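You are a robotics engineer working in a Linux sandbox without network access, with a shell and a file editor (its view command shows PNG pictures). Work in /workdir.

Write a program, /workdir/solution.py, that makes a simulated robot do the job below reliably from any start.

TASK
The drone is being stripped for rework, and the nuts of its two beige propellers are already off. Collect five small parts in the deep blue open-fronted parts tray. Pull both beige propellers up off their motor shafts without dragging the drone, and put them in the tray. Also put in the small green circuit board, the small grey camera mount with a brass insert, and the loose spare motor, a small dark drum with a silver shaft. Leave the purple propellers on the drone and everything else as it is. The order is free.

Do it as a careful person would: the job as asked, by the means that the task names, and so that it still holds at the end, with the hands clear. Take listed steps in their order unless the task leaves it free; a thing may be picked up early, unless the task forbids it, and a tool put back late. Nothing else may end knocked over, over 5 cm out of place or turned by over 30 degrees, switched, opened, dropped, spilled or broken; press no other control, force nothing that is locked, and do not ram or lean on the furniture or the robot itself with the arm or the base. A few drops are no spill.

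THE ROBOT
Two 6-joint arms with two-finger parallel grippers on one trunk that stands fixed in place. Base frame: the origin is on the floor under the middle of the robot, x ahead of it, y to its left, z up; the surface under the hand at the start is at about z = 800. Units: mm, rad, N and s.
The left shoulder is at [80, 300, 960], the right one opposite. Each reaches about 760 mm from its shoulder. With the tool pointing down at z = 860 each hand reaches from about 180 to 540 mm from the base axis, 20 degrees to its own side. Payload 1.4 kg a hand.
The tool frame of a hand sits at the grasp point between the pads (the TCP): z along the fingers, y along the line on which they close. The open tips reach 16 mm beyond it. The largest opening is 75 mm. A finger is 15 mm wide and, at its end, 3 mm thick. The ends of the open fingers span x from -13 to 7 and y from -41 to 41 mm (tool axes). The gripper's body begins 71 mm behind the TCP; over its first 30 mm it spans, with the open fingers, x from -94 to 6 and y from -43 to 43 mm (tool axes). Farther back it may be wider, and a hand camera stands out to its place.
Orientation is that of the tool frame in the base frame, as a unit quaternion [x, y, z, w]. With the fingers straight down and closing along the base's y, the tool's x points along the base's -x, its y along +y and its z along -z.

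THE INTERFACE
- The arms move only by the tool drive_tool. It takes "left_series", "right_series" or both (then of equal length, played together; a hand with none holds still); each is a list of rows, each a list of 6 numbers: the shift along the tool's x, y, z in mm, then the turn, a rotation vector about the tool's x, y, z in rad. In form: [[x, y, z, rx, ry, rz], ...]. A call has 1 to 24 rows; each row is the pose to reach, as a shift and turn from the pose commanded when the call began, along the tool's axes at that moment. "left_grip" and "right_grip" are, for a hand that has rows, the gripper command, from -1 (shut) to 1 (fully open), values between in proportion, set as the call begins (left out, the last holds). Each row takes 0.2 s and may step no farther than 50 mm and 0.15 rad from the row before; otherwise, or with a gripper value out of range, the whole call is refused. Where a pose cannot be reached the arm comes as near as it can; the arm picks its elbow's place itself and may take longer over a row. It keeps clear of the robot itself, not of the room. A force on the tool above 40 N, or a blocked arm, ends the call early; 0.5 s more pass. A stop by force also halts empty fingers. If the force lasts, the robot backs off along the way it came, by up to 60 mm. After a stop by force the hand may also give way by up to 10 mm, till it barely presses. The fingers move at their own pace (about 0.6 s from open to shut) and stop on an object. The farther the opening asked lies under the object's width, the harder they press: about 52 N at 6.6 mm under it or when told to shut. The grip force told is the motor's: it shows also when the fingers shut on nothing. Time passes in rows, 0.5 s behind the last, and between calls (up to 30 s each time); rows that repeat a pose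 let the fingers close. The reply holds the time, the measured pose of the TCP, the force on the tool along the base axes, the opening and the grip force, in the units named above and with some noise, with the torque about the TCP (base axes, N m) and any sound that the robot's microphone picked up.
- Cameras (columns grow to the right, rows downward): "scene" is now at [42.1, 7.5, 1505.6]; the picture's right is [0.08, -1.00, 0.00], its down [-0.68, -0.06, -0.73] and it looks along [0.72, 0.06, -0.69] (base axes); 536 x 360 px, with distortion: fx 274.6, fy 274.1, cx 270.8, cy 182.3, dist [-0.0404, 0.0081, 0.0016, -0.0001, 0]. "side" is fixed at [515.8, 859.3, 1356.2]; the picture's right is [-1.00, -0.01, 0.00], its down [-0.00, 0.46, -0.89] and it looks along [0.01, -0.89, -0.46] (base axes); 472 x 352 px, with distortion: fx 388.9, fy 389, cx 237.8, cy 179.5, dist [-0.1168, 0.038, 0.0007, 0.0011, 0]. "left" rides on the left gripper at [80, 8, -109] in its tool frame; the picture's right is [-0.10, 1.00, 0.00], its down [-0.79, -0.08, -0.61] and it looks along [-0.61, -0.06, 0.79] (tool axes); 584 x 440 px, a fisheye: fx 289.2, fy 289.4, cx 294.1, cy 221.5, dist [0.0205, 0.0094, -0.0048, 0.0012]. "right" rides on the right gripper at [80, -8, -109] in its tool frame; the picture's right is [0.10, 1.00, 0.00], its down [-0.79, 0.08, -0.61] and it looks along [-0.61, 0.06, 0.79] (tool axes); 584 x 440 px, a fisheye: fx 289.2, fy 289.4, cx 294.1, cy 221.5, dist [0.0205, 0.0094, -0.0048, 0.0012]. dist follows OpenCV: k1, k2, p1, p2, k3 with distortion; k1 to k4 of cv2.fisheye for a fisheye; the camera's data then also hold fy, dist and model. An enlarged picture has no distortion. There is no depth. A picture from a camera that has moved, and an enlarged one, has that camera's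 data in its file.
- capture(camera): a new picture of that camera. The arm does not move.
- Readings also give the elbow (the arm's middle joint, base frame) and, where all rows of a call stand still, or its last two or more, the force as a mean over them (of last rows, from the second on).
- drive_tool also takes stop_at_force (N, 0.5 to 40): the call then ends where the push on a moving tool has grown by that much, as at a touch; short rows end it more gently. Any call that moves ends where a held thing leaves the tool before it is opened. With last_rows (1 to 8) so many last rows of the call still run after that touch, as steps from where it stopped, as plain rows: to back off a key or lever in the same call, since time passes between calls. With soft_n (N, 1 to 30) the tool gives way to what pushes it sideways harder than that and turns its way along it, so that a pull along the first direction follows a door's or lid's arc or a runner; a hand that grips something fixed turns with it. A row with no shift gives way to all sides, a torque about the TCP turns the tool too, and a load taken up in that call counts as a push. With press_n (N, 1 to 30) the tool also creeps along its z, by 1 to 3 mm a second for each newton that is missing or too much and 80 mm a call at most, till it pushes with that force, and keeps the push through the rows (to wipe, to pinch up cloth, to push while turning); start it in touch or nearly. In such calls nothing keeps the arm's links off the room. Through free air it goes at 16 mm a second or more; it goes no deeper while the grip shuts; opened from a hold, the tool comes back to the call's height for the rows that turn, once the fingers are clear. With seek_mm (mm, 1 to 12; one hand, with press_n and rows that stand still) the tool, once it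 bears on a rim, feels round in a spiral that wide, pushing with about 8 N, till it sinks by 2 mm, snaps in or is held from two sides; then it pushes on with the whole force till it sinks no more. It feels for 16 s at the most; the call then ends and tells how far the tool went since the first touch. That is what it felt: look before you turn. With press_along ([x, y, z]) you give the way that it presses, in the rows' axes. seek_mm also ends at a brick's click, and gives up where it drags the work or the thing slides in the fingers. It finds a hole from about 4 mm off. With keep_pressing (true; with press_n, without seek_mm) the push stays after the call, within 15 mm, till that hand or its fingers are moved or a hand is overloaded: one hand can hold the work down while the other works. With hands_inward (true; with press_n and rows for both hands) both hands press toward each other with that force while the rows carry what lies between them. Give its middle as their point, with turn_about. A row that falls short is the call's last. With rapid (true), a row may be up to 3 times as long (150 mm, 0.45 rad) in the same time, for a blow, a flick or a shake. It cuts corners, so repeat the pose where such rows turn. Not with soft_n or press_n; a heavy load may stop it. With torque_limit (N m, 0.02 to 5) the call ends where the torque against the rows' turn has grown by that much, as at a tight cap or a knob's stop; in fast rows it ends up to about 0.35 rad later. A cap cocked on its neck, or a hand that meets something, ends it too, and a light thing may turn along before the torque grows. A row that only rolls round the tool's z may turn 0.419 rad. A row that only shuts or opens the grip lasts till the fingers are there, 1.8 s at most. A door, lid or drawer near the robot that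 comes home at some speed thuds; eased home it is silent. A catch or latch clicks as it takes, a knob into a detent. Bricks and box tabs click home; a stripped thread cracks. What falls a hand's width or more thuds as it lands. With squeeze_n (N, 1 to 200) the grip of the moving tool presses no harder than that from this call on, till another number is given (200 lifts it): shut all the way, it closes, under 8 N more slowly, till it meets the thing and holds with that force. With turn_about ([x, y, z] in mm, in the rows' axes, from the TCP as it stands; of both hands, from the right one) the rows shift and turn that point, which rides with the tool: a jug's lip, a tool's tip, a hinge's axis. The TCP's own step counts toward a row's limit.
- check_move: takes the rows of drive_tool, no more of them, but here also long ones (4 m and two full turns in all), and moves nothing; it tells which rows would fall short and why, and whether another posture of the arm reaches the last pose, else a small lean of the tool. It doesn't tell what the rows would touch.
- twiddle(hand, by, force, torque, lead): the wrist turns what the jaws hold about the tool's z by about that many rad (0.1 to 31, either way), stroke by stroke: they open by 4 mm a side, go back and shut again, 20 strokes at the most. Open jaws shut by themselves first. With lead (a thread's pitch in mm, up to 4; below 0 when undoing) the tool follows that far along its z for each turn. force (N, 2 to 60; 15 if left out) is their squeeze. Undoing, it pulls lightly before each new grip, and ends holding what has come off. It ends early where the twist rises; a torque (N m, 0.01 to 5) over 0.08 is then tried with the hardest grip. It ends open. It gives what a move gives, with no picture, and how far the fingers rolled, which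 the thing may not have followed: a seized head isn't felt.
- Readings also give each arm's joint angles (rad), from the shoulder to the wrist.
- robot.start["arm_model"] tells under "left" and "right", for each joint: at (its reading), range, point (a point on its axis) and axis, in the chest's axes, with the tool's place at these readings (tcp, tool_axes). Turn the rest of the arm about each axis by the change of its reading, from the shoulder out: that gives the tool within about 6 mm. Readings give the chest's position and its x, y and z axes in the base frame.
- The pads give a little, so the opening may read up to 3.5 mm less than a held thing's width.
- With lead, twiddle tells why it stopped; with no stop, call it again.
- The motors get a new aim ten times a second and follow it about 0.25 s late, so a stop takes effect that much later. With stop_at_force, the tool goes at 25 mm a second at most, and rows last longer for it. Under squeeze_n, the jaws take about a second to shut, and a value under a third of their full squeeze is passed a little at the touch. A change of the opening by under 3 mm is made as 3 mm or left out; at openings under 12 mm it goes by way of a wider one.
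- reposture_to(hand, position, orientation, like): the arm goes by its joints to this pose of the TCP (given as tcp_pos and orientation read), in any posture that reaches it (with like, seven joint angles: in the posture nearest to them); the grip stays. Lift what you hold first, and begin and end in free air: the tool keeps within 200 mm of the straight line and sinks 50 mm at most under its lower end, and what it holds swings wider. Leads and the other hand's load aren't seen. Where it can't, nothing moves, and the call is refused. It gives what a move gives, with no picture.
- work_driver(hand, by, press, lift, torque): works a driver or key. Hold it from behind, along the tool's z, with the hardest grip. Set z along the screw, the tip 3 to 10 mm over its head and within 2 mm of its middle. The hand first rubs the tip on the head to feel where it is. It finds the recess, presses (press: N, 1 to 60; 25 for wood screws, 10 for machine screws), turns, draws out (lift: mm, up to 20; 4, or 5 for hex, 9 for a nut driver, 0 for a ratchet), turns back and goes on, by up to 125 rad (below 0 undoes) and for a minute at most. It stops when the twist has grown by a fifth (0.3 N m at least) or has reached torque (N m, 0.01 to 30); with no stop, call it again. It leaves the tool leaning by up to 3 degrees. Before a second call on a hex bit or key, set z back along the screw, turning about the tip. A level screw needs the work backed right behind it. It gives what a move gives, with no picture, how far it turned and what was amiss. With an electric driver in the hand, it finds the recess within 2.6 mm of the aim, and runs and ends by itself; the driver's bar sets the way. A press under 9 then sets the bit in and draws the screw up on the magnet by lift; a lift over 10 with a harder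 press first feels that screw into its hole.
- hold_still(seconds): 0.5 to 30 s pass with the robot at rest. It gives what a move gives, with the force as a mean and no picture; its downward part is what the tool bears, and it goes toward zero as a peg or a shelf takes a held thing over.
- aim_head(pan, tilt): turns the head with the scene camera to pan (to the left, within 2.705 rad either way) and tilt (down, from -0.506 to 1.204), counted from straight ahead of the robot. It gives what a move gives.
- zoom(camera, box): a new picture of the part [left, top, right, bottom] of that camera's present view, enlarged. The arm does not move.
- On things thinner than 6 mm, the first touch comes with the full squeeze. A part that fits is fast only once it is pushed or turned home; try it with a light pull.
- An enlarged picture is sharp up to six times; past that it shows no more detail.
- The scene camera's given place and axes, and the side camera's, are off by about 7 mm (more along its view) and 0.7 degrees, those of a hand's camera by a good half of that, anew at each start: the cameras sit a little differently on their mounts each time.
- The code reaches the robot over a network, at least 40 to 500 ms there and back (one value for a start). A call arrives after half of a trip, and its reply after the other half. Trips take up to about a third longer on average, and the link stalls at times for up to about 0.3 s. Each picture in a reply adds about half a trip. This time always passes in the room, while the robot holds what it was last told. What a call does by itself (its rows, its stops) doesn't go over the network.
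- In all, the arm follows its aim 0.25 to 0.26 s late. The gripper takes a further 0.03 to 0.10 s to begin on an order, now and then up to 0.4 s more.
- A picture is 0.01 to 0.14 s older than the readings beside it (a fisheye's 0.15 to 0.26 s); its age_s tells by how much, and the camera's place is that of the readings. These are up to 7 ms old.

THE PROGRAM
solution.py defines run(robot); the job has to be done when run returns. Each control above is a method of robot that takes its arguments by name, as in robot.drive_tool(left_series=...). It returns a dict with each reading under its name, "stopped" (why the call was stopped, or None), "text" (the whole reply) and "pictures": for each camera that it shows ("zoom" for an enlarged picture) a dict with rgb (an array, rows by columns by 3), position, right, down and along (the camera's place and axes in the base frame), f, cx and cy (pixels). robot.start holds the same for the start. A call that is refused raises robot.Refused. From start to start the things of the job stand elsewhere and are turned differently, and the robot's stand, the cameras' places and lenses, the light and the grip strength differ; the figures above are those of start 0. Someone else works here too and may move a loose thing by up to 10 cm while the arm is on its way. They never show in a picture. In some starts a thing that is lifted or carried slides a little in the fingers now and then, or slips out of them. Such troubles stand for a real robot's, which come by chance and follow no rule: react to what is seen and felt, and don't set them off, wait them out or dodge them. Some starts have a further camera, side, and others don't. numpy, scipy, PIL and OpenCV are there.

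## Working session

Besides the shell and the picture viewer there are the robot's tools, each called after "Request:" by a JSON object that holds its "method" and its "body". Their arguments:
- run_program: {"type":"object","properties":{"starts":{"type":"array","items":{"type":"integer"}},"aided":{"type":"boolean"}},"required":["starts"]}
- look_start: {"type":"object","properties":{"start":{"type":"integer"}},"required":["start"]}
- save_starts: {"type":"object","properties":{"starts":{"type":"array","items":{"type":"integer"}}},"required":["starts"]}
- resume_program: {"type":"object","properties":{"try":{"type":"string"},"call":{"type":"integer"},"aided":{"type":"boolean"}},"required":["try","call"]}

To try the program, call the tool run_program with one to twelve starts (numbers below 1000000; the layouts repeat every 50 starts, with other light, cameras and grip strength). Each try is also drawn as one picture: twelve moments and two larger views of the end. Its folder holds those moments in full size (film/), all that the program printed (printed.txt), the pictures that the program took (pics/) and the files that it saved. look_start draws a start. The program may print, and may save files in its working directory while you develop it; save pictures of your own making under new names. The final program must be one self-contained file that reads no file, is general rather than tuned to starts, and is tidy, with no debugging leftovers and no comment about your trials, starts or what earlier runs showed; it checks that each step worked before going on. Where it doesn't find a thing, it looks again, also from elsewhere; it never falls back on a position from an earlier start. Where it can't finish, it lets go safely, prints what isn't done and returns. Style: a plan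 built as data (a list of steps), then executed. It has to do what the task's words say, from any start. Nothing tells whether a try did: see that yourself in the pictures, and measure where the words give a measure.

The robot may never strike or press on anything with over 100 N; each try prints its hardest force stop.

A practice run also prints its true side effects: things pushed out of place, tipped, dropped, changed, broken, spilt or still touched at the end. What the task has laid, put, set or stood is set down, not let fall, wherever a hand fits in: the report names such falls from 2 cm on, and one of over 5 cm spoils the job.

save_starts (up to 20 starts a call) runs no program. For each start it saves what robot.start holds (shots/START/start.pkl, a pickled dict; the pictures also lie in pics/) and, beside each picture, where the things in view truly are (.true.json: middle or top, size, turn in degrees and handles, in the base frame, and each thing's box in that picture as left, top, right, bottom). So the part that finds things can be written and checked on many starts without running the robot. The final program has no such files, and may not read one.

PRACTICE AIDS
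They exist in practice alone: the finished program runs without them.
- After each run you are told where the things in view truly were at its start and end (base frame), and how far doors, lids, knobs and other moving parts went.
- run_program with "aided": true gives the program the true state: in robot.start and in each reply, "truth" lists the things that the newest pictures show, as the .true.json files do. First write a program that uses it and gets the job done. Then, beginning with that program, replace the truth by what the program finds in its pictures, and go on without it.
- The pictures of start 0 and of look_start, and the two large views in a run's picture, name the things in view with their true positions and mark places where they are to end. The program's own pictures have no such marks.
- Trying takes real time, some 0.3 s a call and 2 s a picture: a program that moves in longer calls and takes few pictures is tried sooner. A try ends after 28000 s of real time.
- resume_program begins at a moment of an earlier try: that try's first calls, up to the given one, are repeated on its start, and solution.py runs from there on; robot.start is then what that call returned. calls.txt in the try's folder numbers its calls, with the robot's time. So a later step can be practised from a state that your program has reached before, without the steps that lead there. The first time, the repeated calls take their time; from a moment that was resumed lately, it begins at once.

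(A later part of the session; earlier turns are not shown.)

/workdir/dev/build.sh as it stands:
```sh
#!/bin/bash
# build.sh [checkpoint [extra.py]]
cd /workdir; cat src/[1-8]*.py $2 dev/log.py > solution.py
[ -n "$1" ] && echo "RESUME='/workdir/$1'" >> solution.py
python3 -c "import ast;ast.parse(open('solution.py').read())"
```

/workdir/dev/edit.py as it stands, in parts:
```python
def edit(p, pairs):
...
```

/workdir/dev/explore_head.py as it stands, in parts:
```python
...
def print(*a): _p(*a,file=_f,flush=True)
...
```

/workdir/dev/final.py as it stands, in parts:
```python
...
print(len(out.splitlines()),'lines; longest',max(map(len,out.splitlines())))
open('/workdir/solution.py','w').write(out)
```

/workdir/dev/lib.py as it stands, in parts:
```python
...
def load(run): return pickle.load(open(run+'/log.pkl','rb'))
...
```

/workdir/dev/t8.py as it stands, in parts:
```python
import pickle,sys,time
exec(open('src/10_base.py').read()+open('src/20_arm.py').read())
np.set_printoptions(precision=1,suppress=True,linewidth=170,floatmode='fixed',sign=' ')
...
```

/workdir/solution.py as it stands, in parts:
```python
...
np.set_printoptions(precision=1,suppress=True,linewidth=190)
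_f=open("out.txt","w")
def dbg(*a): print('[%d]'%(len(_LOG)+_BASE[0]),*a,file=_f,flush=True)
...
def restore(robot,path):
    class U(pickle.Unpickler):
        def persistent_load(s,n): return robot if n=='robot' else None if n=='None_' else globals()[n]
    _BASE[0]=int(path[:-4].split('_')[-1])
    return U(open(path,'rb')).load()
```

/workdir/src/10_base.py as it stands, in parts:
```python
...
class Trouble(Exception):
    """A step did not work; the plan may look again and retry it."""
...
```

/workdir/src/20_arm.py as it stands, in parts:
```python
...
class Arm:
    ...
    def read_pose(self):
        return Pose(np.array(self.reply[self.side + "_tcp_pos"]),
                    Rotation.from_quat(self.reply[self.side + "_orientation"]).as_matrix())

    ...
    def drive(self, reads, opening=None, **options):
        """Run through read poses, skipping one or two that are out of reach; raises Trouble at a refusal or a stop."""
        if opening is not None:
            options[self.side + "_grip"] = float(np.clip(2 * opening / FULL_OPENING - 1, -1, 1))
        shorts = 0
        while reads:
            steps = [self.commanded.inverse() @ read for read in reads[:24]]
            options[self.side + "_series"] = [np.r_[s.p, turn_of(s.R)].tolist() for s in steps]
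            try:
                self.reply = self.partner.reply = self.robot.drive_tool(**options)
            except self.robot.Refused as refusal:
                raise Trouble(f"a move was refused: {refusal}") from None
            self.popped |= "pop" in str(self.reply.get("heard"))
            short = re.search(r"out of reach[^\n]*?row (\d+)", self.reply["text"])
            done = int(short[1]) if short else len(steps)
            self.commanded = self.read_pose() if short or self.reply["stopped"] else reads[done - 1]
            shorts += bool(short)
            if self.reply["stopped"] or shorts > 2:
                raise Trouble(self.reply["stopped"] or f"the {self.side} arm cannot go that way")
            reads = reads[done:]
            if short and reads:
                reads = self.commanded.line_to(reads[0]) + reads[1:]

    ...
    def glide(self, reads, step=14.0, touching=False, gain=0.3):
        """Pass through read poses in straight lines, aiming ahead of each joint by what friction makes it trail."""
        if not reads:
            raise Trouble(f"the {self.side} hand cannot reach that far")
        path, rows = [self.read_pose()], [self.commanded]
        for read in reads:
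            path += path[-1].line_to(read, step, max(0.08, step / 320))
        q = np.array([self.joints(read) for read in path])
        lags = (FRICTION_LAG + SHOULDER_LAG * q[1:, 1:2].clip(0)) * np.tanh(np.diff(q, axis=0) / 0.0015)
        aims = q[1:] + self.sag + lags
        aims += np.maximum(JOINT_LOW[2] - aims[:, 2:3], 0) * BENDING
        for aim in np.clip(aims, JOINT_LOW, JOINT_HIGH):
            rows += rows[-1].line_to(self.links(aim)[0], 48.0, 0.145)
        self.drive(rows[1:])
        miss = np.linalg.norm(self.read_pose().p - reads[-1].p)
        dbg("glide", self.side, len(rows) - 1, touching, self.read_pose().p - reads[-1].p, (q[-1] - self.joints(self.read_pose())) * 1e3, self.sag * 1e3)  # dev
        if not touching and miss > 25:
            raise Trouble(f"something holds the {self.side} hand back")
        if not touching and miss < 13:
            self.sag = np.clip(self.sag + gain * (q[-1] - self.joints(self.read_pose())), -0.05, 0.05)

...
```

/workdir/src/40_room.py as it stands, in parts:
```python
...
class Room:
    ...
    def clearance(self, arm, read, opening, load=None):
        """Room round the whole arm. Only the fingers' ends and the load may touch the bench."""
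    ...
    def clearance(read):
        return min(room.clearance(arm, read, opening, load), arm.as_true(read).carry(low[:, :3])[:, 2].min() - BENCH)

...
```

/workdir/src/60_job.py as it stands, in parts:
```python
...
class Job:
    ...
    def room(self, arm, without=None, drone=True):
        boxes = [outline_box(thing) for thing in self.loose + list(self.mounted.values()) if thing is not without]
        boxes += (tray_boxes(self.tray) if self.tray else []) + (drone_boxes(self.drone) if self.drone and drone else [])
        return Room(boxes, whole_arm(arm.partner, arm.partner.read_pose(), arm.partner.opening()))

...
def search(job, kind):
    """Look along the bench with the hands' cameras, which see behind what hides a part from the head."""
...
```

```bash
cd /workdir && python3 - <<'E'
import pickle,numpy as np,glob,re
from scipy.spatial.transform import Rotation
np.set_printoptions(precision=1,suppress=True,linewidth=200)
for d in sorted(glob.glob('runs/03[3-9]_start*')+glob.glob('runs/040_start*')):
    try: txt=open(d+'/out.txt').read()
    except: continue
    stops=[int(m) for m in re.findall(r'\[(\d+)\] STOPPED',txt)]
    if not stops: continue
    st,L=pickle.load(open(d+'/log.pkl','rb'))
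    out=[]
    for i in stops:
        if i>len(L): continue
        side='right' if 'left_series' in L[i-1][1] else 'left'
        P=[o for n,kw,o in L[:i-1] if 'left_tcp_pos' in o][-1];Q=[o for n,kw,o in L[i-1:i+3] if 'left_tcp_pos' in o]
        out.append((i,side,[np.array(q[side+'_tcp_pos'])-P[side+'_tcp_pos'] for q in Q[:2]]))
    m=re.search(r'\[(\d+)\] glide right \d+ False (\[.*?\]) (\[.*?\])',txt)
    print(d[5:],out,m and m.groups())
E
python3 - <<'E'
import pickle
st,L=pickle.load(open('/workdir/runs/040_start103/log.pkl','rb'));print(L[26][2]['text'][:900])
E
```

```text
033_start116 [(28, 'right', [array([ 0.1, -0.1, -0.1]), array([ 0.1, -0.1,  0. ])])] ('60', '[-4.4 -0.9 -4.2]', '[  0.1   4.3 -26.8  11.    2.1   2.3]')
033_start59 [(61, 'right', [array([0., 0., 0.]), array([ 0. ,  0. , -0.1])])] ('110', '[-0.1 -2.2 -2.2]', '[ 4.2 -2.6 -1.  -2.9  2.4  7. ]')
033_start61 [(59, 'right', [array([ 0.1, -0.2, -0.1]), array([ 0.1, -0.2, -0.1])])] ('107', '[-2.3 -3.5 -6.4]', '[  4.5  -1.8 -10.5  -2.4  -1.8   1.2]')
033_start71 [(29, 'right', [array([ 0.1, -0.4, -0.1]), array([ 0.1, -0.3, -0.1])])] ('105', '[-2.3 -6.3 -3.9]', '[  9.7   4.2 -15.8   1.3   1.8   6.4]')
034_start157 [(86, 'right', [array([ 0.1, -0.1, -0.1]), array([ 0.1, -0.1, -0.1])])] None
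034_start160 [(27, 'right', [array([ 0.1, -0.2, -0.2]), array([ 0.1, -0.1, -0.2])]), (85, 'right', [array([0., 0., 0.]), array([0., 0., 0.])])] None
034_start164 [(117, 'right', [array([ 0. , -0.1, -0.1]), array([ 0. , -0.1, -0.1])])] None
035_start154 [(220, 'right', [array([ 0.1, -0.1,  0. ]), array([ 0. , -0.1,  0. ])])] ('89', '[-0.4  1.2 -1.2]', '[-2.5 -0.9 -1.1 -0.2 -1.8  5.1]')
038_start203 [(121, 'right', [array([ 0. ,  0. , -0.1]), array([ 0. ,  0.1, -0.1])])] ('38', '[-1.2 -1.5 -2.6]', '[ 1.9  2.  -5.3 -6.   1.2  5.1]')
039_start188 [(231, 'right', [array([-0.1,  0.4,  0. ]), array([-0.1,  0.3,  0. ])])] ('38', '[-1.6 -1.1 -2.9]', '[  2.4   1.4 -10.6   5.4   5.6   8.5]')
040_start103 [(27, 'right', [array([ 0.1, -0.1, -0.1]), array([ 0.1, -0.1,  0. ])]), (161, 'right', [array([ 0. ,  0. , -0.1]), array([ 0.1,  0. , -0.1])])] ('207', '[-10.3  -2.4 -17.2]', '[ -1.8   5.1 -58.1  21.1  -3.7  -5.8]')
040_start135 [(328, 'right', [array([0., 0., 0.]), array([ 0. ,  0.1, -0.1])])] ('234', '[-1.  -0.6 -2.7]', '[  3.   -1.2   1.6 -12.4   7.5   0.4]')
clock: 55.2
left_tcp_pos: [469.7, 220.7, 920.0]
left_orientation: [-0.2, 0.979, -0.014, 0.043]
left_force: [-0.5, -0.4, 0.5]
left_torque: [0.02, 0.02, -0.02]
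left_gripper_width: 0.0
left_grasp_force: 39.5
left_joint angles: [0.138, 0.653, 0.0, 1.185, 1.213, 1.573, 0.541]
left_elbow: [238.8, 275.1, 1169.9]
right_tcp_pos: [406.8, -258.6, 1291.7]
right_orientation: [-0.082, 0.733, 0.091, 0.669]
right_force: [0.1, -0.5, 0.4]
right_torque: [0.0, 0.0, 0.01]
right_gripper_width: 75.0
right_grasp_force: 0.2
right_joint angles: [0.005, -0.403, 0.0, 1.559, 0.506, 1.328, 0.002]
right_elbow: [-24.1, -300.0, 1202.9]
left joints allow a turn about the tool's z of: [2.618, -1.396]
chest position: [-0.0, 0.0, 960.1]
chest axes: [[1.0, 0.0, 0.0], [0.0, 1.0, 0.0], [0.0, 0.0, 1.0]]
head pan, tilt: [0.119, 0.951]
heard: thud
stopped in row 7 (left hand): the held thing left the tool; the commanded pose is n
```

```bash
cd /workdir && cat > dev/t74.py <<'E'
import pickle,numpy as np,glob,re,sys
from scipy.spatial.transform import Rotation as Ro
np.set_printoptions(precision=1,suppress=True,linewidth=200)
def rd(o,s): return np.array(o[s+'_tcp_pos']),Ro.from_quat(o[s+'_orientation'])
for d in sys.argv[1:]:
    st,L=pickle.load(open(f'runs/{d}/log.pkl','rb'))
    for both in (0,1):
        C={s:rd(st,s) for s in('left','right')};E=[];seen=False
        for i,(n,kw,o) in enumerate(L,1):
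            if n!='drive_tool': continue
            for s in C:
                if s+'_series' in kw:
                    r=np.array(kw[s+'_series'][-1]);p,R=C[s];C[s]=p+R.apply(r[:3]),R*Ro.from_rotvec(r[3:])
                    if 'out of reach' in o['text']: C[s]=rd(o,s)
                    if s=='right' and seen: E.append(np.r_[rd(o,s)[0]-C[s][0],(rd(o,s)[1]*C[s][1].inv()).as_rotvec()*57])
                if o['stopped'] and (both or s+'_series' in kw): C[s]=rd(o,s);seen=True
        if E: print(d,'both' if both else 'one ',len(E),np.median(E,0),np.median(np.abs(E),0))
E
python3 dev/t74.py 040_start103 033_start116 033_start71 033_start61 033_start59 035_start154 038_start203 040_start135
```

```text
040_start103 one  138 [-8.3 -0.5 -9.6  0.1  1.1 -0.3] [8.3 1.3 9.6 0.2 1.1 0.3]
040_start103 both 138 [-0.7 -0.3  2.4  0.   0.   0.1] [1.3 1.1 3.6 0.2 0.4 0.1]
033_start116 one  54 [-3.9 -3.2  0.1 -0.1  0.4 -0.4] [4.1 3.2 3.7 0.3 0.5 0.4]
033_start116 both 54 [ 0.7 -1.   3.6 -0.  -0.4 -0.1] [1.4 1.5 6.3 0.3 0.6 0.2]
033_start71 one  42 [-1.6 -7.  -4.3 -0.4  0.5 -0.6] [2.1 7.  5.5 0.5 0.7 0.6]
033_start71 both 42 [ 1.2 -1.8  0.  -0.2 -0.1 -0.1] [1.8 2.1 8.2 0.3 0.7 0.2]
033_start61 one  55 [-2.2 -3.3 -1.8  0.   0.5 -0.4] [2.4 3.3 7.2 0.2 0.6 0.4]
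033_start61 both 55 [-0.8 -0.5  1.5 -0.1  0.   0. ] [1.6 1.  8.7 0.3 0.5 0.2]
033_start59 one  44 [-0.6 -0.4  0.  -0.1  0.4  0.1] [1.5 0.8 7.5 0.4 0.7 0.2]
033_start59 both 44 [ 0.   0.7  1.2 -0.   0.1  0.1] [1.5 1.3 7.7 0.4 0.7 0.2]
035_start154 one  4 [ 0.7 -0.7 -0.2  0.1  0.2 -0.1] [0.7 0.7 1.5 0.1 0.4 0.1]
035_start154 both 4 [-0.5  0.   0.2 -0.2  0.3 -0.1] [0.5 0.7 1.6 0.2 0.4 0.1]
038_start203 one  4 [-0.9 -2.7 -1.7 -0.3  0.5 -0.1] [2.1 3.7 3.8 0.4 0.5 0.3]
038_start203 both 4 [ 0.8  0.2  2.1  0.1 -0.  -0.2] [0.8 2.  4.7 0.3 0.5 0.3]
040_start135 one  11 [ 2.7 -0.3  6.3  0.3 -0.4 -0.2] [2.8 0.5 9.4 0.3 0.8 0.2]
040_start135 both 11 [ 0.5 -1.2  5.1 -0.  -0.4 -0.1] [1.  1.2 8.6 0.2 0.7 0.1]
```

```bash
cd /workdir && grep -l "out of reach" runs/0[23]*/out.txt 2>/dev/null | head -20 | tr '\n' ' '; grep -h "out of reach" runs/0[23]*/out.txt | cut -c1-420 | sort | uniq | head -4; grep -h "TEXT" runs/03[3-9]*/out.txt runs/040*/out.txt | sed -E 's/^\[[0-9]+\] //; s/[0-9.]+/N/g' | cut -c1-200 | sort | uniq -c | sort -rn | head -14
```

```text
runs/020_start2/out.txt runs/021_start2/out.txt runs/024_start12/out.txt runs/027_start52/out.txt runs/027_start57/out.txt runs/029_start58/out.txt [1000] TEXT right hand out of reach, approached as far as the arm can: row 1 (row 1: the arm would meet the other arm; short by 26.0 mm and 0.07 rad)
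[1001] TEXT right hand out of reach, approached as far as the arm can: row 1 (row 1: the arm would meet the other arm; short by 26.0 mm and 0.07 rad)
[1002] TEXT right hand out of reach, approached as far as the arm can: row 1 (row 1: the arm would meet the other arm; short by 24.0 mm and 0.07 rad)
[1003] TEXT right hand out of reach, approached as far as the arm can: row 1 (row 1: the arm would meet the other arm; short by 25.0 mm and 0.07 rad)
     66 TEXT heard: pop
     16 TEXT heard: thud
     13 TEXT stopped in row N (left hand): the held thing left the tool; the commanded pose is now the measured one
      3 TEXT stops so far: N, the hardest at N N
      1 TEXT stopped in row N (left hand): the force on the tool passed its limit at N N (the readings are from after the stop); the commanded pose is now the measured one
      1 TEXT left hand out of reach, approached as far as the arm can: row N (row N: the arm can't take that pose from this posture; short by N mm and N rad)
      1 TEXT heard: thud, thud
```

```bash
cd /workdir && python3 - <<'E'
exec(open('/workdir/dev/edit.py').read())
edit('src/20_arm.py',[('''            self.commanded = self.read_pose() if short or self.reply["stopped"] else reads[done - 1]
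            shorts += bool(short)
            if self.reply["stopped"] or shorts > 2:
                raise Trouble(self.reply["stopped"] or f"the {self.side} arm cannot go that way")
''','''            if self.reply["stopped"]:  # a stop sets the aim of both hands to where they are
                self.commanded, self.partner.commanded = self.read_pose(), self.partner.read_pose()
                raise Trouble(self.reply["stopped"])
            self.commanded = self.read_pose() if short else reads[done - 1]
            shorts += bool(short)
            if shorts > 2:
                raise Trouble(f"the {self.side} arm cannot go that way")
''')])
edit('src/50_grasp.py',[('''        if not reads:
            continue
        seen = room''','''        if not reads or room.clearance(arm, reads[0], width) < 0:
            continue
        seen = room''')])
edit('src/80_plan.py',[("tries=5","tries=6")])
E
sed -n 90,139p src/40_room.py; dev/build.sh; python3 dev/t70.py propeller board 2>&1 | tail -2
```

```text
            return np.minimum(gaps - balls[:, 3], gap_between(balls, self.balls))
        return gaps - balls[:, 3]

    def in_sight(self, eye, points):
        lines = points + (eye - points) * np.linspace(0.1, 1, 50)[:, None, None]
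        return self.gaps(as_balls(lines.reshape(-1, 3))).min() > 2

    def clearance(self, arm, read, opening, load=None):
        """Room round the whole arm. Only the fingers' ends and the load may touch the bench."""
        pose = arm.as_true(read)
        ends, rest = hand_shape(round(opening), arm.sign)
        low = carried(pose, ends if load is None else np.vstack([ends, load]))
        high = np.vstack([carried(pose, rest), arm_shape(arm, read)])
        return min(self.gaps(np.vstack([low, high])).min(), (high[:, 2] - high[:, 3]).min() - BENCH)


def reachable(arm, pose, most=rad(30), slack=0.0):
    """The read pose for this pose, leaned outward as little as brings it within reach; or None."""
    axis = np.cross(unit((pose.p - arm.root) * [1, 1, 0]), UP)
    read = arm.as_read(pose)
    for lean in np.arange(0, most + 1e-6, rad(1.5)):
        leaned = read.nudged(np.r_[0, 0, 0, axis * lean])
        if arm.slack(leaned) > slack:
            return leaned
    return None


def free_way(arm, start, goal, room, opening, load=None):
    """Read poses from one read pose to another, arched over whatever is in the way; or None."""
    first, last = np.clip(arm.joints(start), JOINT_LOW, JOINT_HIGH), arm.joints(goal)
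    ends = hand_shape(round(opening), arm.sign)[0]
    low = ends if load is None else np.vstack([ends, load])

    def clearance(read):
        return min(room.clearance(arm, read, opening, load), arm.as_true(read).carry(low[:, :3])[:, 2].min() - BENCH)

    t = np.linspace(0, 1, 41)
    wanted = np.minimum(30, np.minimum(clearance(start) - 4 + 80 * t, clearance(goal) - 4 + 80 * (1 - t)))
    best, least = None, 15.0
    for arch, wait in itertools.product((0, 0.1, 0.2, 0.32, 0.45, 0.6), (0, 0.2)):
        progress = np.clip((t - wait) / (1 - 2 * wait), 0, 1)
        path = first + (last - first) * progress[:, None]
        path[:, 1] -= arch * np.minimum(1, 5 * np.minimum(t, 1 - t))
        reads = [arm.links(q)[0] for q in path]
        lack = (wanted - list(map(clearance, reads)))[1:].max()
        if lack < least:
            best, least = reads, lack
        if lack <= 0:
            break
    return best and thinned(start, best)
propeller ['0-15: n34 left 0.24 any 0.32', '15-30: n28 left 0.39 any 0.50', '30-60: n47 left 0.40 any 0.53', '60-120: n71 left 0.72 any 0.82']
board ['0-15: n28 left 0.43 any 0.43', '15-30: n33 left 0.52 any 0.52', '30-60: n52 left 0.58 any 0.60', '60-120: n67 left 0.82 any 0.87']
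```

```bash
cd /workdir && python3 dev/final.py && cp solution.py dev/final_v8.py && cp -r src src_v8 && dev/build.sh
```

```text
unused: []
1908 lines; longest 147
```

Request:
{"method": "run_program", "body": {"starts": [116,71,235,226,217,238]}}

```text
start 116: the program ran to its end; ended at 1172 s after 660 calls; force stops 0; side effects: none; picture: runs/041_start116/film.png
truly, at the start (base frame, mm): propeller middle [666.0, -82.0, 842.0], turned -90.0 degrees; parts bin middle [400.0, 147.0, 862.0], turned -147.0 degrees; propeller middle [646.0, -274.0, 842.0], turned -90.0 degrees; spare motor middle [454.0, -119.0, 802.0], turned 139.0 degrees; circuit board middle [352.0, -150.0, 801.0], turned 58.0 degrees; printed camera mount middle [467.0, -191.0, 807.0], turned 11.0 degrees; brass insert middle [467.0, -191.0, 817.0], slid to -0.0 (shut 0.0, open 5.0); spare motor's bell middle [454.0, -119.0, 811.0], turned to -0.0 degrees (shut 0.0, open 360.0); front left motor middle [648.0, -261.0, 831.0], turned to 0.0 degrees (shut 0.0, open 360.0); circuit board middle [600.0, 240.0, 806.0], turned -82.0 degrees; battery pack middle [610.0, 400.0, 824.0], turned -90.0 degrees; front right motor middle [653.0, -80.0, 831.0], turned to 0.0 degrees (shut 0.0, open 360.0); racing drone middle [718.0, -172.0, 853.0], turned 117.0 degrees; front battery strap middle [741.0, -173.0, 865.0], turned to -0.0 degrees (shut -12.0, open 35.0); silicone work mat middle [748.0, -175.0, 808.0], turned -90.0 degrees; propeller middle [777.0, -255.0, 842.0], turned -90.0 degrees
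truly, at the end (base frame, mm): propeller middle [398.0, 150.0, 815.0], turned -161.0 degrees; parts bin middle [400.0, 147.0, 862.0], turned -147.0 degrees; propeller middle [395.0, 166.0, 808.0], turned -60.0 degrees; spare motor middle [378.0, 197.0, 806.0], turned -137.0 degrees; circuit board middle [399.0, 154.0, 805.0], turned 33.0 degrees; printed camera mount middle [357.0, 226.0, 811.0], turned 123.0 degrees
truly, parts that move: brass insert slides from 0 (shut) to 5 (open) mm: -0 at the start, -0 to -0 on the way, 0 at the end; spare motor's bell turns from 0 (shut) to 360 (open) degrees: -0 at the start, -3.9 to 14.9 on the way, 14.5 at the end; front left motor turns from 0 (shut) to 360 (open) degrees: 0 at the start, -1.3 to 13.1 on the way, 12.4 at the end; front right motor turns from 0 (shut) to 360 (open) degrees: 0 at the start, -2.5 to 0.3 on the way, -2.3 at the end; front battery strap turns from -12 (shut) to 35 (open) degrees: -0 at the start, -0.1 to -0 on the way, -0 at the end; rear left motor turns from 0 (shut) to 360 (open) degrees: 0 at the start, 0 to 0 on the way, 0 at the end; rear battery strap turns from -12 (shut) to 35 (open) degrees: 0 at the start, 0 to 0 on the way, -0 at the end; solder reel turns from 0 (shut) to 360 (open) degrees: -0 at the start, -0 to -0 on the way, -0 at the end
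put the spare motor in the tray: the fingers missed the motor
put the spare motor in the tray: stopped in row 1 (left hand): the held thing left the tool; the commanded pose is now the measured one
put the spare motor in the tray: no hand has a way to the motor
put the spare motor in the tray: no hand has a way to the motor
put the spare motor in the tray: no hand has a way to the motor
put the spare motor in the tray: no hand has a way to the motor
put the spare motor in the tray: no hand has a way to the motor
put the spare motor in the tray: no hand has a way to the motor
put the spare motor in the tray: no hand has a way to the motor
put the spare motor in the tray: no hand has a way to the motor
put the spare motor in the tray: no hand has a way to the motor
put the spare motor in the tray: no hand has a way to the motor
put the spare motor in the tray: no hand has a way to the motor
put the spare motor in the tray: no hand has a way to the motor
put the spare motor in the tray: no hand has a way to the motor
put the spare motor in the tray: no hand has a way to the motor
put the spare motor in the tray: no hand has a way to the motor
put the spare motor in the tray: no hand has a way to the motor
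Not done: put the spare motor in the tray

start 71: the program ran to its end; ended at 452 s after 229 calls; force stops 0; side effects: none; picture: runs/041_start71/film.png
truly, at the start (base frame, mm): propeller middle [716.0, 68.0, 842.0], turned -90.0 degrees; parts bin middle [475.0, 402.0, 862.0], turned 74.0 degrees; propeller middle [696.0, -124.0, 842.0], turned -90.0 degrees; spare motor middle [424.0, 144.0, 802.0], turned 3.0 degrees; circuit board middle [349.0, 200.0, 801.0], turned -178.0 degrees; printed camera mount middle [517.0, 7.0, 807.0], turned -32.0 degrees; spare motor's bell middle [424.0, 144.0, 811.0], turned to -0.0 degrees (shut 0.0, open 360.0); circuit board middle [650.0, 390.0, 806.0], turned -82.0 degrees; solder reel middle [745.0, 270.0, 843.0], turned to -0.0 degrees (shut 0.0, open 360.0); solder dispenser middle [736.0, 270.0, 829.0], turned -90.0 degrees; brass insert middle [517.0, 7.0, 817.0], slid to -0.0 (shut 0.0, open 5.0); battery pack middle [660.0, 550.0, 824.0], turned -90.0 degrees; front right motor middle [703.0, 70.0, 831.0], turned to 0.0 degrees (shut 0.0, open 360.0); battery checker middle [800.0, 390.0, 817.0], turned -86.0 degrees; board holder middle [845.0, 275.0, 813.0], turned -90.0 degrees; front left motor middle [698.0, -111.0, 831.0], turned to 0.0 degrees (shut 0.0, open 360.0)
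truly, at the end (base frame, mm): propeller middle [448.0, 403.0, 820.0], turned -117.0 degrees; parts bin middle [476.0, 403.0, 862.0], turned 74.0 degrees; propeller middle [451.0, 407.0, 814.0], turned -13.0 degrees; spare motor middle [536.0, 383.0, 806.0], turned -16.0 degrees; circuit board middle [411.0, 422.0, 805.0], turned 163.0 degrees; printed camera mount middle [486.0, 399.0, 811.0], turned -16.0 degrees
truly, parts that move: spare motor's bell turns from 0 (shut) to 360 (open) degrees: -0 at the start, -0.2 to -0 on the way, -0.2 at the end; solder reel turns from 0 (shut) to 360 (open) degrees: -0 at the start, -0 to -0 on the way, -0 at the end; brass insert slides from 0 (shut) to 5 (open) mm: -0 at the start, -0 to -0 on the way, 0 at the end; front right motor turns from 0 (shut) to 360 (open) degrees: 0 at the start, -2.1 to 0.4 on the way, -2.1 at the end; front left motor turns from 0 (shut) to 360 (open) degrees: 0 at the start, -4.8 to 1 on the way, -3.7 at the end; front battery strap turns from -12 (shut) to 35 (open) degrees: -0 at the start, -0.1 to -0 on the way, -0.1 at the end; rear battery strap turns from -12 (shut) to 35 (open) degrees: 0 at the start, 0 to 0 on the way, 0 at the end; rear right motor turns from 0 (shut) to 360 (open) degrees: 0 at the start, 0 to 0 on the way, -0 at the end
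All five parts are in the tray.

start 235: the program ran to its end; ended at 402 s after 235 calls; force stops 0; side effects: none; picture: runs/041_start235/film.png
truly, at the start (base frame, mm): propeller middle [716.0, -32.0, 842.0], turned -90.0 degrees; parts bin middle [446.0, 230.0, 862.0], turned -67.0 degrees; propeller middle [696.0, -224.0, 842.0], turned -90.0 degrees; spare motor middle [560.0, -5.0, 802.0], turned 179.0 degrees; circuit board middle [456.0, 40.0, 801.0], turned -94.0 degrees; printed camera mount middle [401.0, -25.0, 807.0], turned 127.0 degrees; circuit board middle [650.0, 290.0, 806.0], turned -82.0 degrees; brass insert middle [401.0, -25.0, 817.0], slid to 0.0 (shut 0.0, open 5.0); front left motor middle [698.0, -211.0, 831.0], turned to 0.0 degrees (shut 0.0, open 360.0); spare motor's bell middle [560.0, -5.0, 811.0], turned to -0.0 degrees (shut 0.0, open 360.0); solder reel middle [745.0, 170.0, 843.0], turned to -0.0 degrees (shut 0.0, open 360.0); solder dispenser middle [736.0, 170.0, 829.0], turned -90.0 degrees; plug of the red pack middle [660.0, 577.0, 809.0], turned 0.0 degrees; battery pack middle [740.0, 480.0, 824.0], turned -90.0 degrees; battery checker middle [800.0, 290.0, 817.0], turned -86.0 degrees; front right motor middle [703.0, -30.0, 831.0], turned to 0.0 degrees (shut 0.0, open 360.0)
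truly, at the end (base frame, mm): propeller middle [429.0, 204.0, 815.0], turned -90.0 degrees; parts bin middle [446.0, 230.0, 862.0], turned -67.0 degrees; propeller middle [476.0, 234.0, 813.0], turned 23.0 degrees; spare motor middle [392.0, 202.0, 806.0], turned -156.0 degrees; circuit board middle [469.0, 234.0, 808.0], turned -67.0 degrees; printed camera mount middle [435.0, 218.0, 811.0], turned -157.0 degrees
truly, parts that move: brass insert slides from 0 (shut) to 5 (open) mm: 0 at the start, 0 to 0 on the way, 0 at the end; front left motor turns from 0 (shut) to 360 (open) degrees: 0 at the start, -10.5 to 2.5 on the way, 2.3 at the end; spare motor's bell turns from 0 (shut) to 360 (open) degrees: -0 at the start, -0.3 to -0 on the way, -0.3 at the end; solder reel turns from 0 (shut) to 360 (open) degrees: -0 at the start, -0 to -0 on the way, -0 at the end; front right motor turns from 0 (shut) to 360 (open) degrees: 0 at the start, -3.6 to 1.2 on the way, -3.6 at the end; front battery strap turns from -12 (shut) to 35 (open) degrees: -0 at the start, -0.1 to -0 on the way, -0.1 at the end; rear left motor turns from 0 (shut) to 360 (open) degrees: 0 at the start, 0 to 0 on the way, -0 at the end; rear battery strap turns from -12 (shut) to 35 (open) degrees: 0 at the start, 0 to 0 on the way, 0 at the end
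All five parts are in the tray.

start 226: the program ran to its end; ended at 428 s after 231 calls; force stops 0; side effects: none; picture: runs/041_start226/film.png
truly, at the start (base frame, mm): propeller middle [716.0, 18.0, 842.0], turned -90.0 degrees; parts bin middle [432.0, 218.0, 862.0], turned -157.0 degrees; propeller middle [696.0, -174.0, 842.0], turned -90.0 degrees; spare motor middle [465.0, 1.0, 802.0], turned -4.0 degrees; circuit board middle [394.0, 2.0, 801.0], turned 165.0 degrees; printed camera mount middle [549.0, 8.0, 807.0], turned 112.0 degrees; spare motor's bell middle [465.0, 1.0, 811.0], turned to -0.0 degrees (shut 0.0, open 360.0); circuit board middle [650.0, 340.0, 806.0], turned -82.0 degrees; front left motor middle [698.0, -161.0, 831.0], turned to 0.0 degrees (shut 0.0, open 360.0); solder reel middle [745.0, 220.0, 843.0], turned to -0.0 degrees (shut 0.0, open 360.0); solder dispenser middle [736.0, 220.0, 829.0], turned -90.0 degrees; front right motor middle [703.0, 20.0, 831.0], turned to 0.0 degrees (shut 0.0, open 360.0); battery pack middle [660.0, 500.0, 824.0], turned -90.0 degrees; battery checker middle [800.0, 340.0, 817.0], turned -86.0 degrees; racing drone middle [768.0, -72.0, 853.0], turned 117.0 degrees
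truly, at the end (base frame, mm): propeller middle [427.0, 221.0, 818.0], turned -179.0 degrees; parts bin middle [432.0, 218.0, 862.0], turned -157.0 degrees; propeller middle [417.0, 233.0, 813.0], turned 178.0 degrees; spare motor middle [405.0, 285.0, 806.0], turned 63.0 degrees; circuit board middle [430.0, 213.0, 805.0], turned 113.0 degrees; printed camera mount middle [419.0, 248.0, 811.0], turned 23.0 degrees
truly, parts that move: spare motor's bell turns from 0 (shut) to 360 (open) degrees: -0 at the start, -0.7 to -0 on the way, -0.6 at the end; front left motor turns from 0 (shut) to 360 (open) degrees: 0 at the start, -12.1 to 0 on the way, -11.4 at the end; solder reel turns from 0 (shut) to 360 (open) degrees: -0 at the start, -0 to -0 on the way, -0 at the end; front right motor turns from 0 (shut) to 360 (open) degrees: 0 at the start, -3.7 to 0.5 on the way, 0.2 at the end; front battery strap turns from -12 (shut) to 35 (open) degrees: -0 at the start, -0.1 to -0 on the way, -0 at the end; rear battery strap turns from -12 (shut) to 35 (open) degrees: 0 at the start, 0 to 0 on the way, -0 at the end; brass insert slides from 0 (shut) to 5 (open) mm: 0 at the start, 0 to 0 on the way, 0 at the end; rear right motor turns from 0 (shut) to 360 (open) degrees: 0 at the start, 0 to 0 on the way, 0 at the end
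All five parts are in the tray.

start 217: the program ran to its end; ended at 437 s after 255 calls; force stops 0; side effects: none; picture: runs/041_start217/film.png
truly, at the start (base frame, mm): propeller middle [666.0, 18.0, 842.0], turned -90.0 degrees; parts bin middle [410.0, 262.0, 862.0], turned 15.0 degrees; propeller middle [646.0, -174.0, 842.0], turned -90.0 degrees; spare motor middle [457.0, 51.0, 802.0], turned -70.0 degrees; circuit board middle [350.0, 48.0, 801.0], turned -25.0 degrees; printed camera mount middle [401.0, -113.0, 807.0], turned -54.0 degrees; brass insert middle [401.0, -113.0, 817.0], slid to 0.0 (shut 0.0, open 5.0); spare motor's bell middle [457.0, 51.0, 811.0], turned to -0.0 degrees (shut 0.0, open 360.0); circuit board middle [600.0, 340.0, 806.0], turned -82.0 degrees; front left motor middle [648.0, -161.0, 831.0], turned to 0.0 degrees (shut 0.0, open 360.0); solder reel middle [695.0, 220.0, 843.0], turned to -0.0 degrees (shut 0.0, open 360.0); solder dispenser middle [686.0, 220.0, 829.0], turned -90.0 degrees; front right motor middle [653.0, 20.0, 831.0], turned to 0.0 degrees (shut 0.0, open 360.0); battery pack middle [610.0, 500.0, 824.0], turned -90.0 degrees; battery checker middle [750.0, 340.0, 817.0], turned -86.0 degrees; racing drone middle [718.0, -72.0, 853.0], turned 117.0 degrees
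truly, at the end (base frame, mm): propeller middle [417.0, 234.0, 814.0], turned 95.0 degrees; parts bin middle [410.0, 262.0, 862.0], turned 15.0 degrees; propeller middle [457.0, 206.0, 814.0], turned -33.0 degrees; spare motor middle [422.0, 213.0, 806.0], turned 155.0 degrees; circuit board middle [393.0, 323.0, 805.0], turned -75.0 degrees; printed camera mount middle [413.0, 249.0, 811.0], turned 109.0 degrees
truly, parts that move: brass insert slides from 0 (shut) to 5 (open) mm: 0 at the start, 0 to 0 on the way, 0 at the end; spare motor's bell turns from 0 (shut) to 360 (open) degrees: -0 at the start, -3.3 to 0.3 on the way, -3.3 at the end; front left motor turns from 0 (shut) to 360 (open) degrees: 0 at the start, -5.9 to 0.6 on the way, -4.7 at the end; solder reel turns from 0 (shut) to 360 (open) degrees: -0 at the start, -0 to -0 on the way, -0 at the end; front right motor turns from 0 (shut) to 360 (open) degrees: 0 at the start, -3.2 to 0.5 on the way, -3.2 at the end; front battery strap turns from -12 (shut) to 35 (open) degrees: -0 at the start, -0.1 to -0 on the way, -0 at the end; rear left motor turns from 0 (shut) to 360 (open) degrees: 0 at the start, 0 to 0 on the way, 0 at the end; rear battery strap turns from -12 (shut) to 35 (open) degrees: 0 at the start, 0 to 0 on the way, -0 at the end
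put the second propeller in the tray: the propeller is not where it was
All five parts are in the tray.

start 238: the program ran to its end; ended at 398 s after 228 calls; force stops 0; side effects: none; picture: runs/041_start238/film.png
truly, at the start (base frame, mm): propeller middle [766.0, 118.0, 842.0], turned -90.0 degrees; parts bin middle [549.0, 470.0, 862.0], turned -23.0 degrees; propeller middle [746.0, -74.0, 842.0], turned -90.0 degrees; spare motor middle [518.0, 163.0, 802.0], turned 173.0 degrees; circuit board middle [397.0, 201.0, 801.0], turned -33.0 degrees; printed camera mount middle [499.0, -17.0, 807.0], turned -38.0 degrees; spare motor's bell middle [518.0, 163.0, 811.0], turned to -0.0 degrees (shut 0.0, open 360.0); brass insert middle [499.0, -17.0, 817.0], slid to -0.0 (shut 0.0, open 5.0); circuit board middle [700.0, 440.0, 806.0], turned -82.0 degrees; solder reel middle [795.0, 320.0, 843.0], turned to -0.0 degrees (shut 0.0, open 360.0); front right motor middle [753.0, 120.0, 831.0], turned to 0.0 degrees (shut 0.0, open 360.0); solder dispenser middle [786.0, 320.0, 829.0], turned -90.0 degrees; front left motor middle [748.0, -61.0, 831.0], turned to 0.0 degrees (shut 0.0, open 360.0); battery pack middle [710.0, 600.0, 824.0], turned -90.0 degrees
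truly, at the end (base frame, mm): propeller middle [559.0, 471.0, 819.0], turned -42.0 degrees; parts bin middle [549.0, 470.0, 862.0], turned -24.0 degrees; propeller middle [558.0, 476.0, 813.0], turned 68.0 degrees; spare motor middle [541.0, 390.0, 806.0], turned 163.0 degrees; circuit board middle [560.0, 488.0, 805.0], turned -24.0 degrees; printed camera mount middle [546.0, 444.0, 811.0], turned 66.0 degrees
truly, parts that move: spare motor's bell turns from 0 (shut) to 360 (open) degrees: -0 at the start, -0 to 0.4 on the way, 0.4 at the end; brass insert slides from 0 (shut) to 5 (open) mm: -0 at the start, -0 to -0 on the way, 0 at the end; solder reel turns from 0 (shut) to 360 (open) degrees: -0 at the start, -0 to -0 on the way, -0 at the end; front right motor turns from 0 (shut) to 360 (open) degrees: 0 at the start, -5.1 to 0 on the way, -5.1 at the end; front left motor turns from 0 (shut) to 360 (open) degrees: 0 at the start, -0.6 to 27 on the way, 26.3 at the end; front battery strap turns from -12 (shut) to 35 (open) degrees: -0 at the start, -0.1 to -0 on the way, -0.1 at the end; rear battery strap turns from -12 (shut) to 35 (open) degrees: 0 at the start, 0 to 0 on the way, 0 at the end; rear left motor turns from 0 (shut) to 360 (open) degrees: 0 at the start, 0 to 0 on the way, 0 at the end
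All five parts are in the tray.
```

```bash
cd /workdir; for s in 116 71 235 226 217 238; do echo == $s; grep -E "\] (slide|EXC|TROUBLE|STOPPED|DEV)" runs/041_start$s/out.txt | cut -c1-130 | head -8; grep -m1 -E "glide right [0-9]+ False" runs/041_start$s/out.txt | cut -c1-110; done
```

```text
== 116
[28] TROUBLE the fingers missed the motor 
[52] STOPPED stopped in row 1 (left hand): the held thing left the tool; the commanded pose is now the measured one
[52] TROUBLE stopped in row 1 (left hand): the held thing left the tool; the commanded pose is now the measured one 
[75] TROUBLE no hand has a way to the motor 
[97] TROUBLE no hand has a way to the motor 
[119] TROUBLE no hand has a way to the motor 
[141] TROUBLE no hand has a way to the motor 
[389] TROUBLE no hand has a way to the motor 
[155] glide right 5 False [ 0.6 -1.  -0.3] [ 2.1  0.4 -1.6  3.2 -2.1 -2.3] [0. 0. 0. 0. 0. 0.]
== 71
[87] glide right 5 False [-0.6 -0.9 -0.5] [ 2.4  2.  -1.  -7.3  4.1 -4.7] [0. 0. 0. 0. 0. 0.]
== 235
[88] glide right 5 False [-1.3 -1.2 -2.4] [  3.5   0.8  -1.  -11.6   5.8   0.4] [0. 0. 0. 0. 0. 0.]
== 226
[88] glide right 5 False [-0.5  1.3 -0.3] [-2.7  0.3 -0.1 -1.9 -1.7 -2.4] [0. 0. 0. 0. 0. 0.]
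== 217
[216] TROUBLE the propeller is not where it was 
[91] glide right 6 False [-1.3 -0.9 -3.6] [ 2.9 -4.7 -1.8 -2.7  5.2  0. ] [0. 0. 0. 0. 0. 0.]
== 238
[87] glide right 5 False [-0.2  0.  -3.9] [-0.9 -6.2  4.4 -6.8 -3.5  4.2] [0. 0. 0. 0. 0. 0.]
```

```bash
cd /workdir && awk -F'[][]' '$2>=18 && $2<=76' runs/041_start116/out.txt | grep -v "glide\|TEXT\|fix" | sed -E "s/array//g; s/ +/ /g" | cut -c1-250 | head -28; grep "survey" runs/041_start116/out.txt | grep -o "('motor'[^)]*)[^)]*)" | sed -E "s/array//g; s/ +/ /g" | uniq -c | head -8; grep -n "class BareBench" -A42 src/30_see.py | cut -d- -f2-
```

```text
[18] seat 2 [0. 0. 1.9 0.6 0.6 0. ]
[18] survey [399.2 154.8 800. ] 124.0 0.99 ('mount', ([ 470. , -184.2, 800. ]), 11, 1.89) ('motor', ([ 453., -111., 800.]), 0, 1.88) ('board', ([ 353.2, -143.9, 800. ]), 149, 0.5) ('propeller', ([653.3, -70.1, 838.5]), 5, 0.73) ('propeller', ([ 650.9
[18] STEP put the spare motor in the tray 10.4
[18] grip motor left lean 28 28.0 58.0 22
[21] seen motor (([0.5, 1. , 0. ]), 0, 1.79)
[23] seen motor (([-1. , 0.5, 0. ]), 0, 1.75)
[25] lean [ 0.2 -0.1 1.4]
[26] down [ 0.7 -0.3 -0.1] 
[27] shut 0.0 [-1.3 0.2 0.9] 
[28] TROUBLE the fingers missed the motor 
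[39] survey [399.3 154.7 800. ] 123.0 0.99 ('mount', ([ 469.9, -184.2, 800. ]), 11, 1.88) ('motor', ([435., -48., 800.]), 0, 1.75) ('board', ([ 353.2, -143.8, 800. ]), 148, 0.55) ('propeller', ([653.4, -70.1, 838.5]), 5, 0.73) ('propeller', ([ 651. ,
[39] STEP put the spare motor in the tray 55.8
[39] grip motor left lean 0 28.0 46.0 27
[42] seen motor (([2., 0., 0.]), 0, 0.93)
[44] seen motor (([0.5, 0. , 0. ]), 0, 1.07)
[46] lean [0.5 1.1 0.5]
[47] down [ 0.5 2.1 -0.8] 
[48] shut 26.8 [ 0.2 1.4 -0.3] 
[48] ways [(22, 6, 104, 1684), (20, 8, 161, 1846), (19, 11, 163, 1002), (20, 8, 161, 1654)]
[48] tray [80. 0. 20.] tilt 0.0 rows 19 11 t 84.1
[50] blue beside 0
[51] in [ 2.6 -1.7 32.6 -0.2 -0.6 -0. ] 27.0 t 92.4 
[52] STOPPED stopped in row 1 (left hand): the held thing left the tool; the commanded pose is now the measured one
[52] TROUBLE stopped in row 1 (left hand): the held thing left the tool; the commanded pose is now the measured one 
[64] survey [399.4 154.7 800. ] 123.0 0.99 ('mount', ([ 469.9, -184.1, 800. ]), 11, 1.86) ('board', ([ 353.2, -143.9, 800. ]), 149, 0.55) ('motor', ([592.2, 239.9, 805. ]), 0, 0.0) ('propeller', ([653.4, -70.1, 838.5]), 5, 0.73) ('propeller', ([ 651.
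[64] STEP put the spare motor in the tray 101.3
[75] TROUBLE no hand has a way to the motor 
      1 ('motor', ([ 453., -111., 800.]), 0, 1.88)
      1 ('motor', ([435., -48., 800.]), 0, 1.75)
      2 ('motor', ([592.2, 239.9, 805. ]), 0, 0.0)
      1 ('motor', ([592.4, 239.9, 805. ]), 0, 0.0)
      1 ('motor', ([592.3, 239.8, 805. ]), 0, 0.0)
      1 ('motor', ([592.2, 239.9, 805. ]), 0, 0.0)
      1 ('motor', ([592.7, 239.6, 805. ]), 0, 0.0)
      1 ('motor', ([592.5, 239.9, 805. ]), 0, 0.0)
191:class BareBench:
    """The first survey with the loose parts painted out; it shows what has come to lie on the bench since."""

    def __init__(self, view, parts, tray):
        self.rgb, self.hidden = view.rgb.copy(), tray_outline(view, tray) > 0
        for part in parts:
            self.rgb[footprint(view, [part], 12)] = np.median(view.rgb[footprint(view, [part], 50) & ~self.hidden], axis=0)

    def changes(self, view):
        step = blur(np.log(view.rgb + 10.0) - np.log(self.rgb + 10.0), 1.2)
        changed = (abs(step - np.median(step[::8, ::8], axis=(0, 1))).max(-1) > 0.4).astype(np.uint8)
        return cv2.morphologyEx(cv2.morphologyEx(changed, cv2.MORPH_CLOSE, disc(3)), cv2.MORPH_OPEN, disc(3)) > 0

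    def lumps(self, view, parts, tray):
        """The places of small new things that are none of these parts, such as a part that lies on its side."""
        trays = cv2.dilate((self.hidden | (tray_outline(view, tray) > 0)).astype(np.uint8), disc(7)) > 0
        rest = self.changes(view) & ~trays & ~footprint(view, parts, 16)
        _, _, stats, middles = cv2.connectedComponentsWithStats(rest.astype(np.uint8))
        return [view.on_level(middle, BENCH + 12) - 12 * UP for (*_, width, height, area), middle in zip(stats, middles)
                if area * Head.CELL ** 2 > 350 and max(width, height) * Head.CELL < 80]


def tray_faces():
    """The tray's floor and walls; its x axis points to the low front."""
    x, y = TRAY_LENGTH / 2, TRAY_WIDTH / 2
    walls = (((x, y), (-x, y), TRAY_HEIGHT), ((x, -y), (-x, -y), TRAY_HEIGHT), ((-x, y), (-x, -y), TRAY_HEIGHT),
             ((x, y), (x, -y), TRAY_FRONT), ((x, y), (x, y - 11), TRAY_HEIGHT), ((x, -y), (x, 11 - y), TRAY_HEIGHT))
    return np.array([[(x, y, 0), (-x, y, 0), (-x, -y, 0), (x, -y, 0)]] +
                    [[(*a, 0), (*b, 0), (*b, top), (*a, top)] for a, b, top in walls], float)


def tray_outline(view, tray):
    """1 where the tray shows in a picture without distortion, or with little."""
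    drawn = np.zeros((2 * view.height, 2 * view.width), np.uint8)
    for face in view.pixels(tray.pose.carry(tray_faces())):
        cv2.fillConvexPoly(drawn, np.round((np.clip(face, -2e3, 4e3) * 2 + 0.5) * 16).astype(np.int32), 255, shift=4)
    return cv2.resize(drawn, (view.width, view.height), interpolation=cv2.INTER_AREA) / np.float32(255)


def fit_tray(view, blue, start):
    """Move a tray about till its outline best covers the blue; the score is the share of pixels that agree."""
    def tray_at(x):
        return Thing("tray", np.array([x[0], x[1], BENCH]), x[2] / 100)
```

```bash
cd /workdir && ls runs/041_start116 | head -30 | tr '\n' ' '; cat > dev/t75.py <<'E'
import sys,pickle,glob
__name__='x'
exec(open('/workdir/solution.py').read().replace('open("out.txt","w")','open("/dev/null","w")'))
job=restore(None,'/workdir/runs/041_start116/ck_64.pkl');j39=restore(None,'/workdir/runs/041_start116/ck_39.pkl')
print([k for k in vars(job.map)],[k for k in vars(job.head)])
st,L=pickle.load(open('/workdir/runs/041_start116/log.pkl','rb'))
ims=[job.bare.rgb]+[v.rgb for v in (getattr(j39.head,'last',None),) if v]
print([(i+1,n) for i,(n,kw,o) in enumerate(L[:66]) if n in('zoom','capture') and kw.get('camera')=='scene'])
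pickle.dump(job.bare.rgb,open('/tmp/bare.pkl','wb'))
E
python3 dev/t75.py; grep -n "class Head" -A48 src/10_base.py | cut -d- -f2-
```

```text
calls.txt ck_108.pkl ck_130.pkl ck_152.pkl ck_160.pkl ck_18.pkl ck_195.pkl ck_211.pkl ck_254.pkl ck_291.pkl ck_330.pkl ck_378.pkl ck_39.pkl ck_400.pkl ck_422.pkl ck_444.pkl ck_466.pkl ck_488.pkl ck_519.pkl ck_541.pkl ck_563.pkl ck_585.pkl ck_607.pkl ck_629.pkl ck_64.pkl ck_86.pkl film film.png log.pkl out.txt ['grid', 'texture', 'known'] ['robot', 'twist', 'wide']
[(8, 'capture'), (9, 'capture'), (10, 'zoom'), (11, 'zoom'), (12, 'zoom'), (13, 'zoom'), (14, 'zoom'), (15, 'zoom'), (16, 'zoom'), (17, 'zoom'), (18, 'capture'), (31, 'capture'), (32, 'zoom'), (33, 'zoom'), (34, 'zoom'), (35, 'zoom'), (36, 'zoom'), (37, 'zoom'), (38, 'zoom'), (39, 'zoom'), (50, 'capture'), (56, 'capture'), (57, 'zoom'), (58, 'zoom'), (59, 'zoom'), (60, 'zoom'), (61, 'zoom'), (62, 'zoom'), (63, 'zoom'), (64, 'zoom')]
206:class Head:
    """The head camera. It stays as it is aimed, so that all its pictures share one frame."""

    CELL = 0.8

    def __init__(self, robot, pan, tilt):
        self.robot = robot
        robot.aim_head(pan=pan, tilt=tilt)
        self.twist = np.zeros(6)
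        self.wide = self.capture()

    def mend(self, twist):
        self.twist = twist
        self.wide = self.capture()

    def _view(self, picture):
        view = View(picture)
        return view.placed(view.pose.nudged(self.twist))

    def capture(self):
        return self._view(self.robot.capture(camera="scene")["pictures"]["scene"])

    def zoom(self, points):
        """An enlarged picture that takes in these points."""
        size = np.array([self.wide.width, self.wide.height], float)
        pixels = np.clip(self.wide.pixels(points).reshape(-1, 2), 0, size)
        half = size / 2 * np.clip((np.ptp(pixels, axis=0) / size).max(), 1 / 6, 1)
        middle = np.clip((pixels.min(0) + pixels.max(0)) / 2, half, size - half)
        reply = self.robot.zoom(camera="scene", box=np.r_[middle - half, middle + half].tolist())
        return self._view(reply["pictures"]["zoom"])

    def survey(self):
        """Enlarged pictures of the whole bench, joined to one as if the camera looked straight down."""
        wide = self.wide = self.capture()
        grid = level_grid(*WORK_AREA, BENCH, self.CELL)
        rough, _ = wide.sample(wide.rgb, grid)
        total, weights = np.zeros_like(rough), np.zeros(grid.shape[:2], np.float32)
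        for tile in (tile for band in np.array_split(grid, 2) for tile in np.array_split(band, 4, axis=1)):
            view = self.zoom(tile[::10, ::10])
            rgb, seen = view.sample(view.rgb, grid)
            weight = np.minimum(cv2.distanceTransform(seen.astype(np.uint8), cv2.DIST_L2, 3), 40) ** 2
            gain = (rough[seen].mean(0) + 1) / (rgb[seen].mean(0) + 1) if seen.any() else 1
            total += rgb * gain * weight[..., None]
            weights += weight
        return top_view((total + 1e-3 * rough) / (weights[..., None] + 1e-3), grid, wide.pose.p)


@dataclass
class Fix:
```

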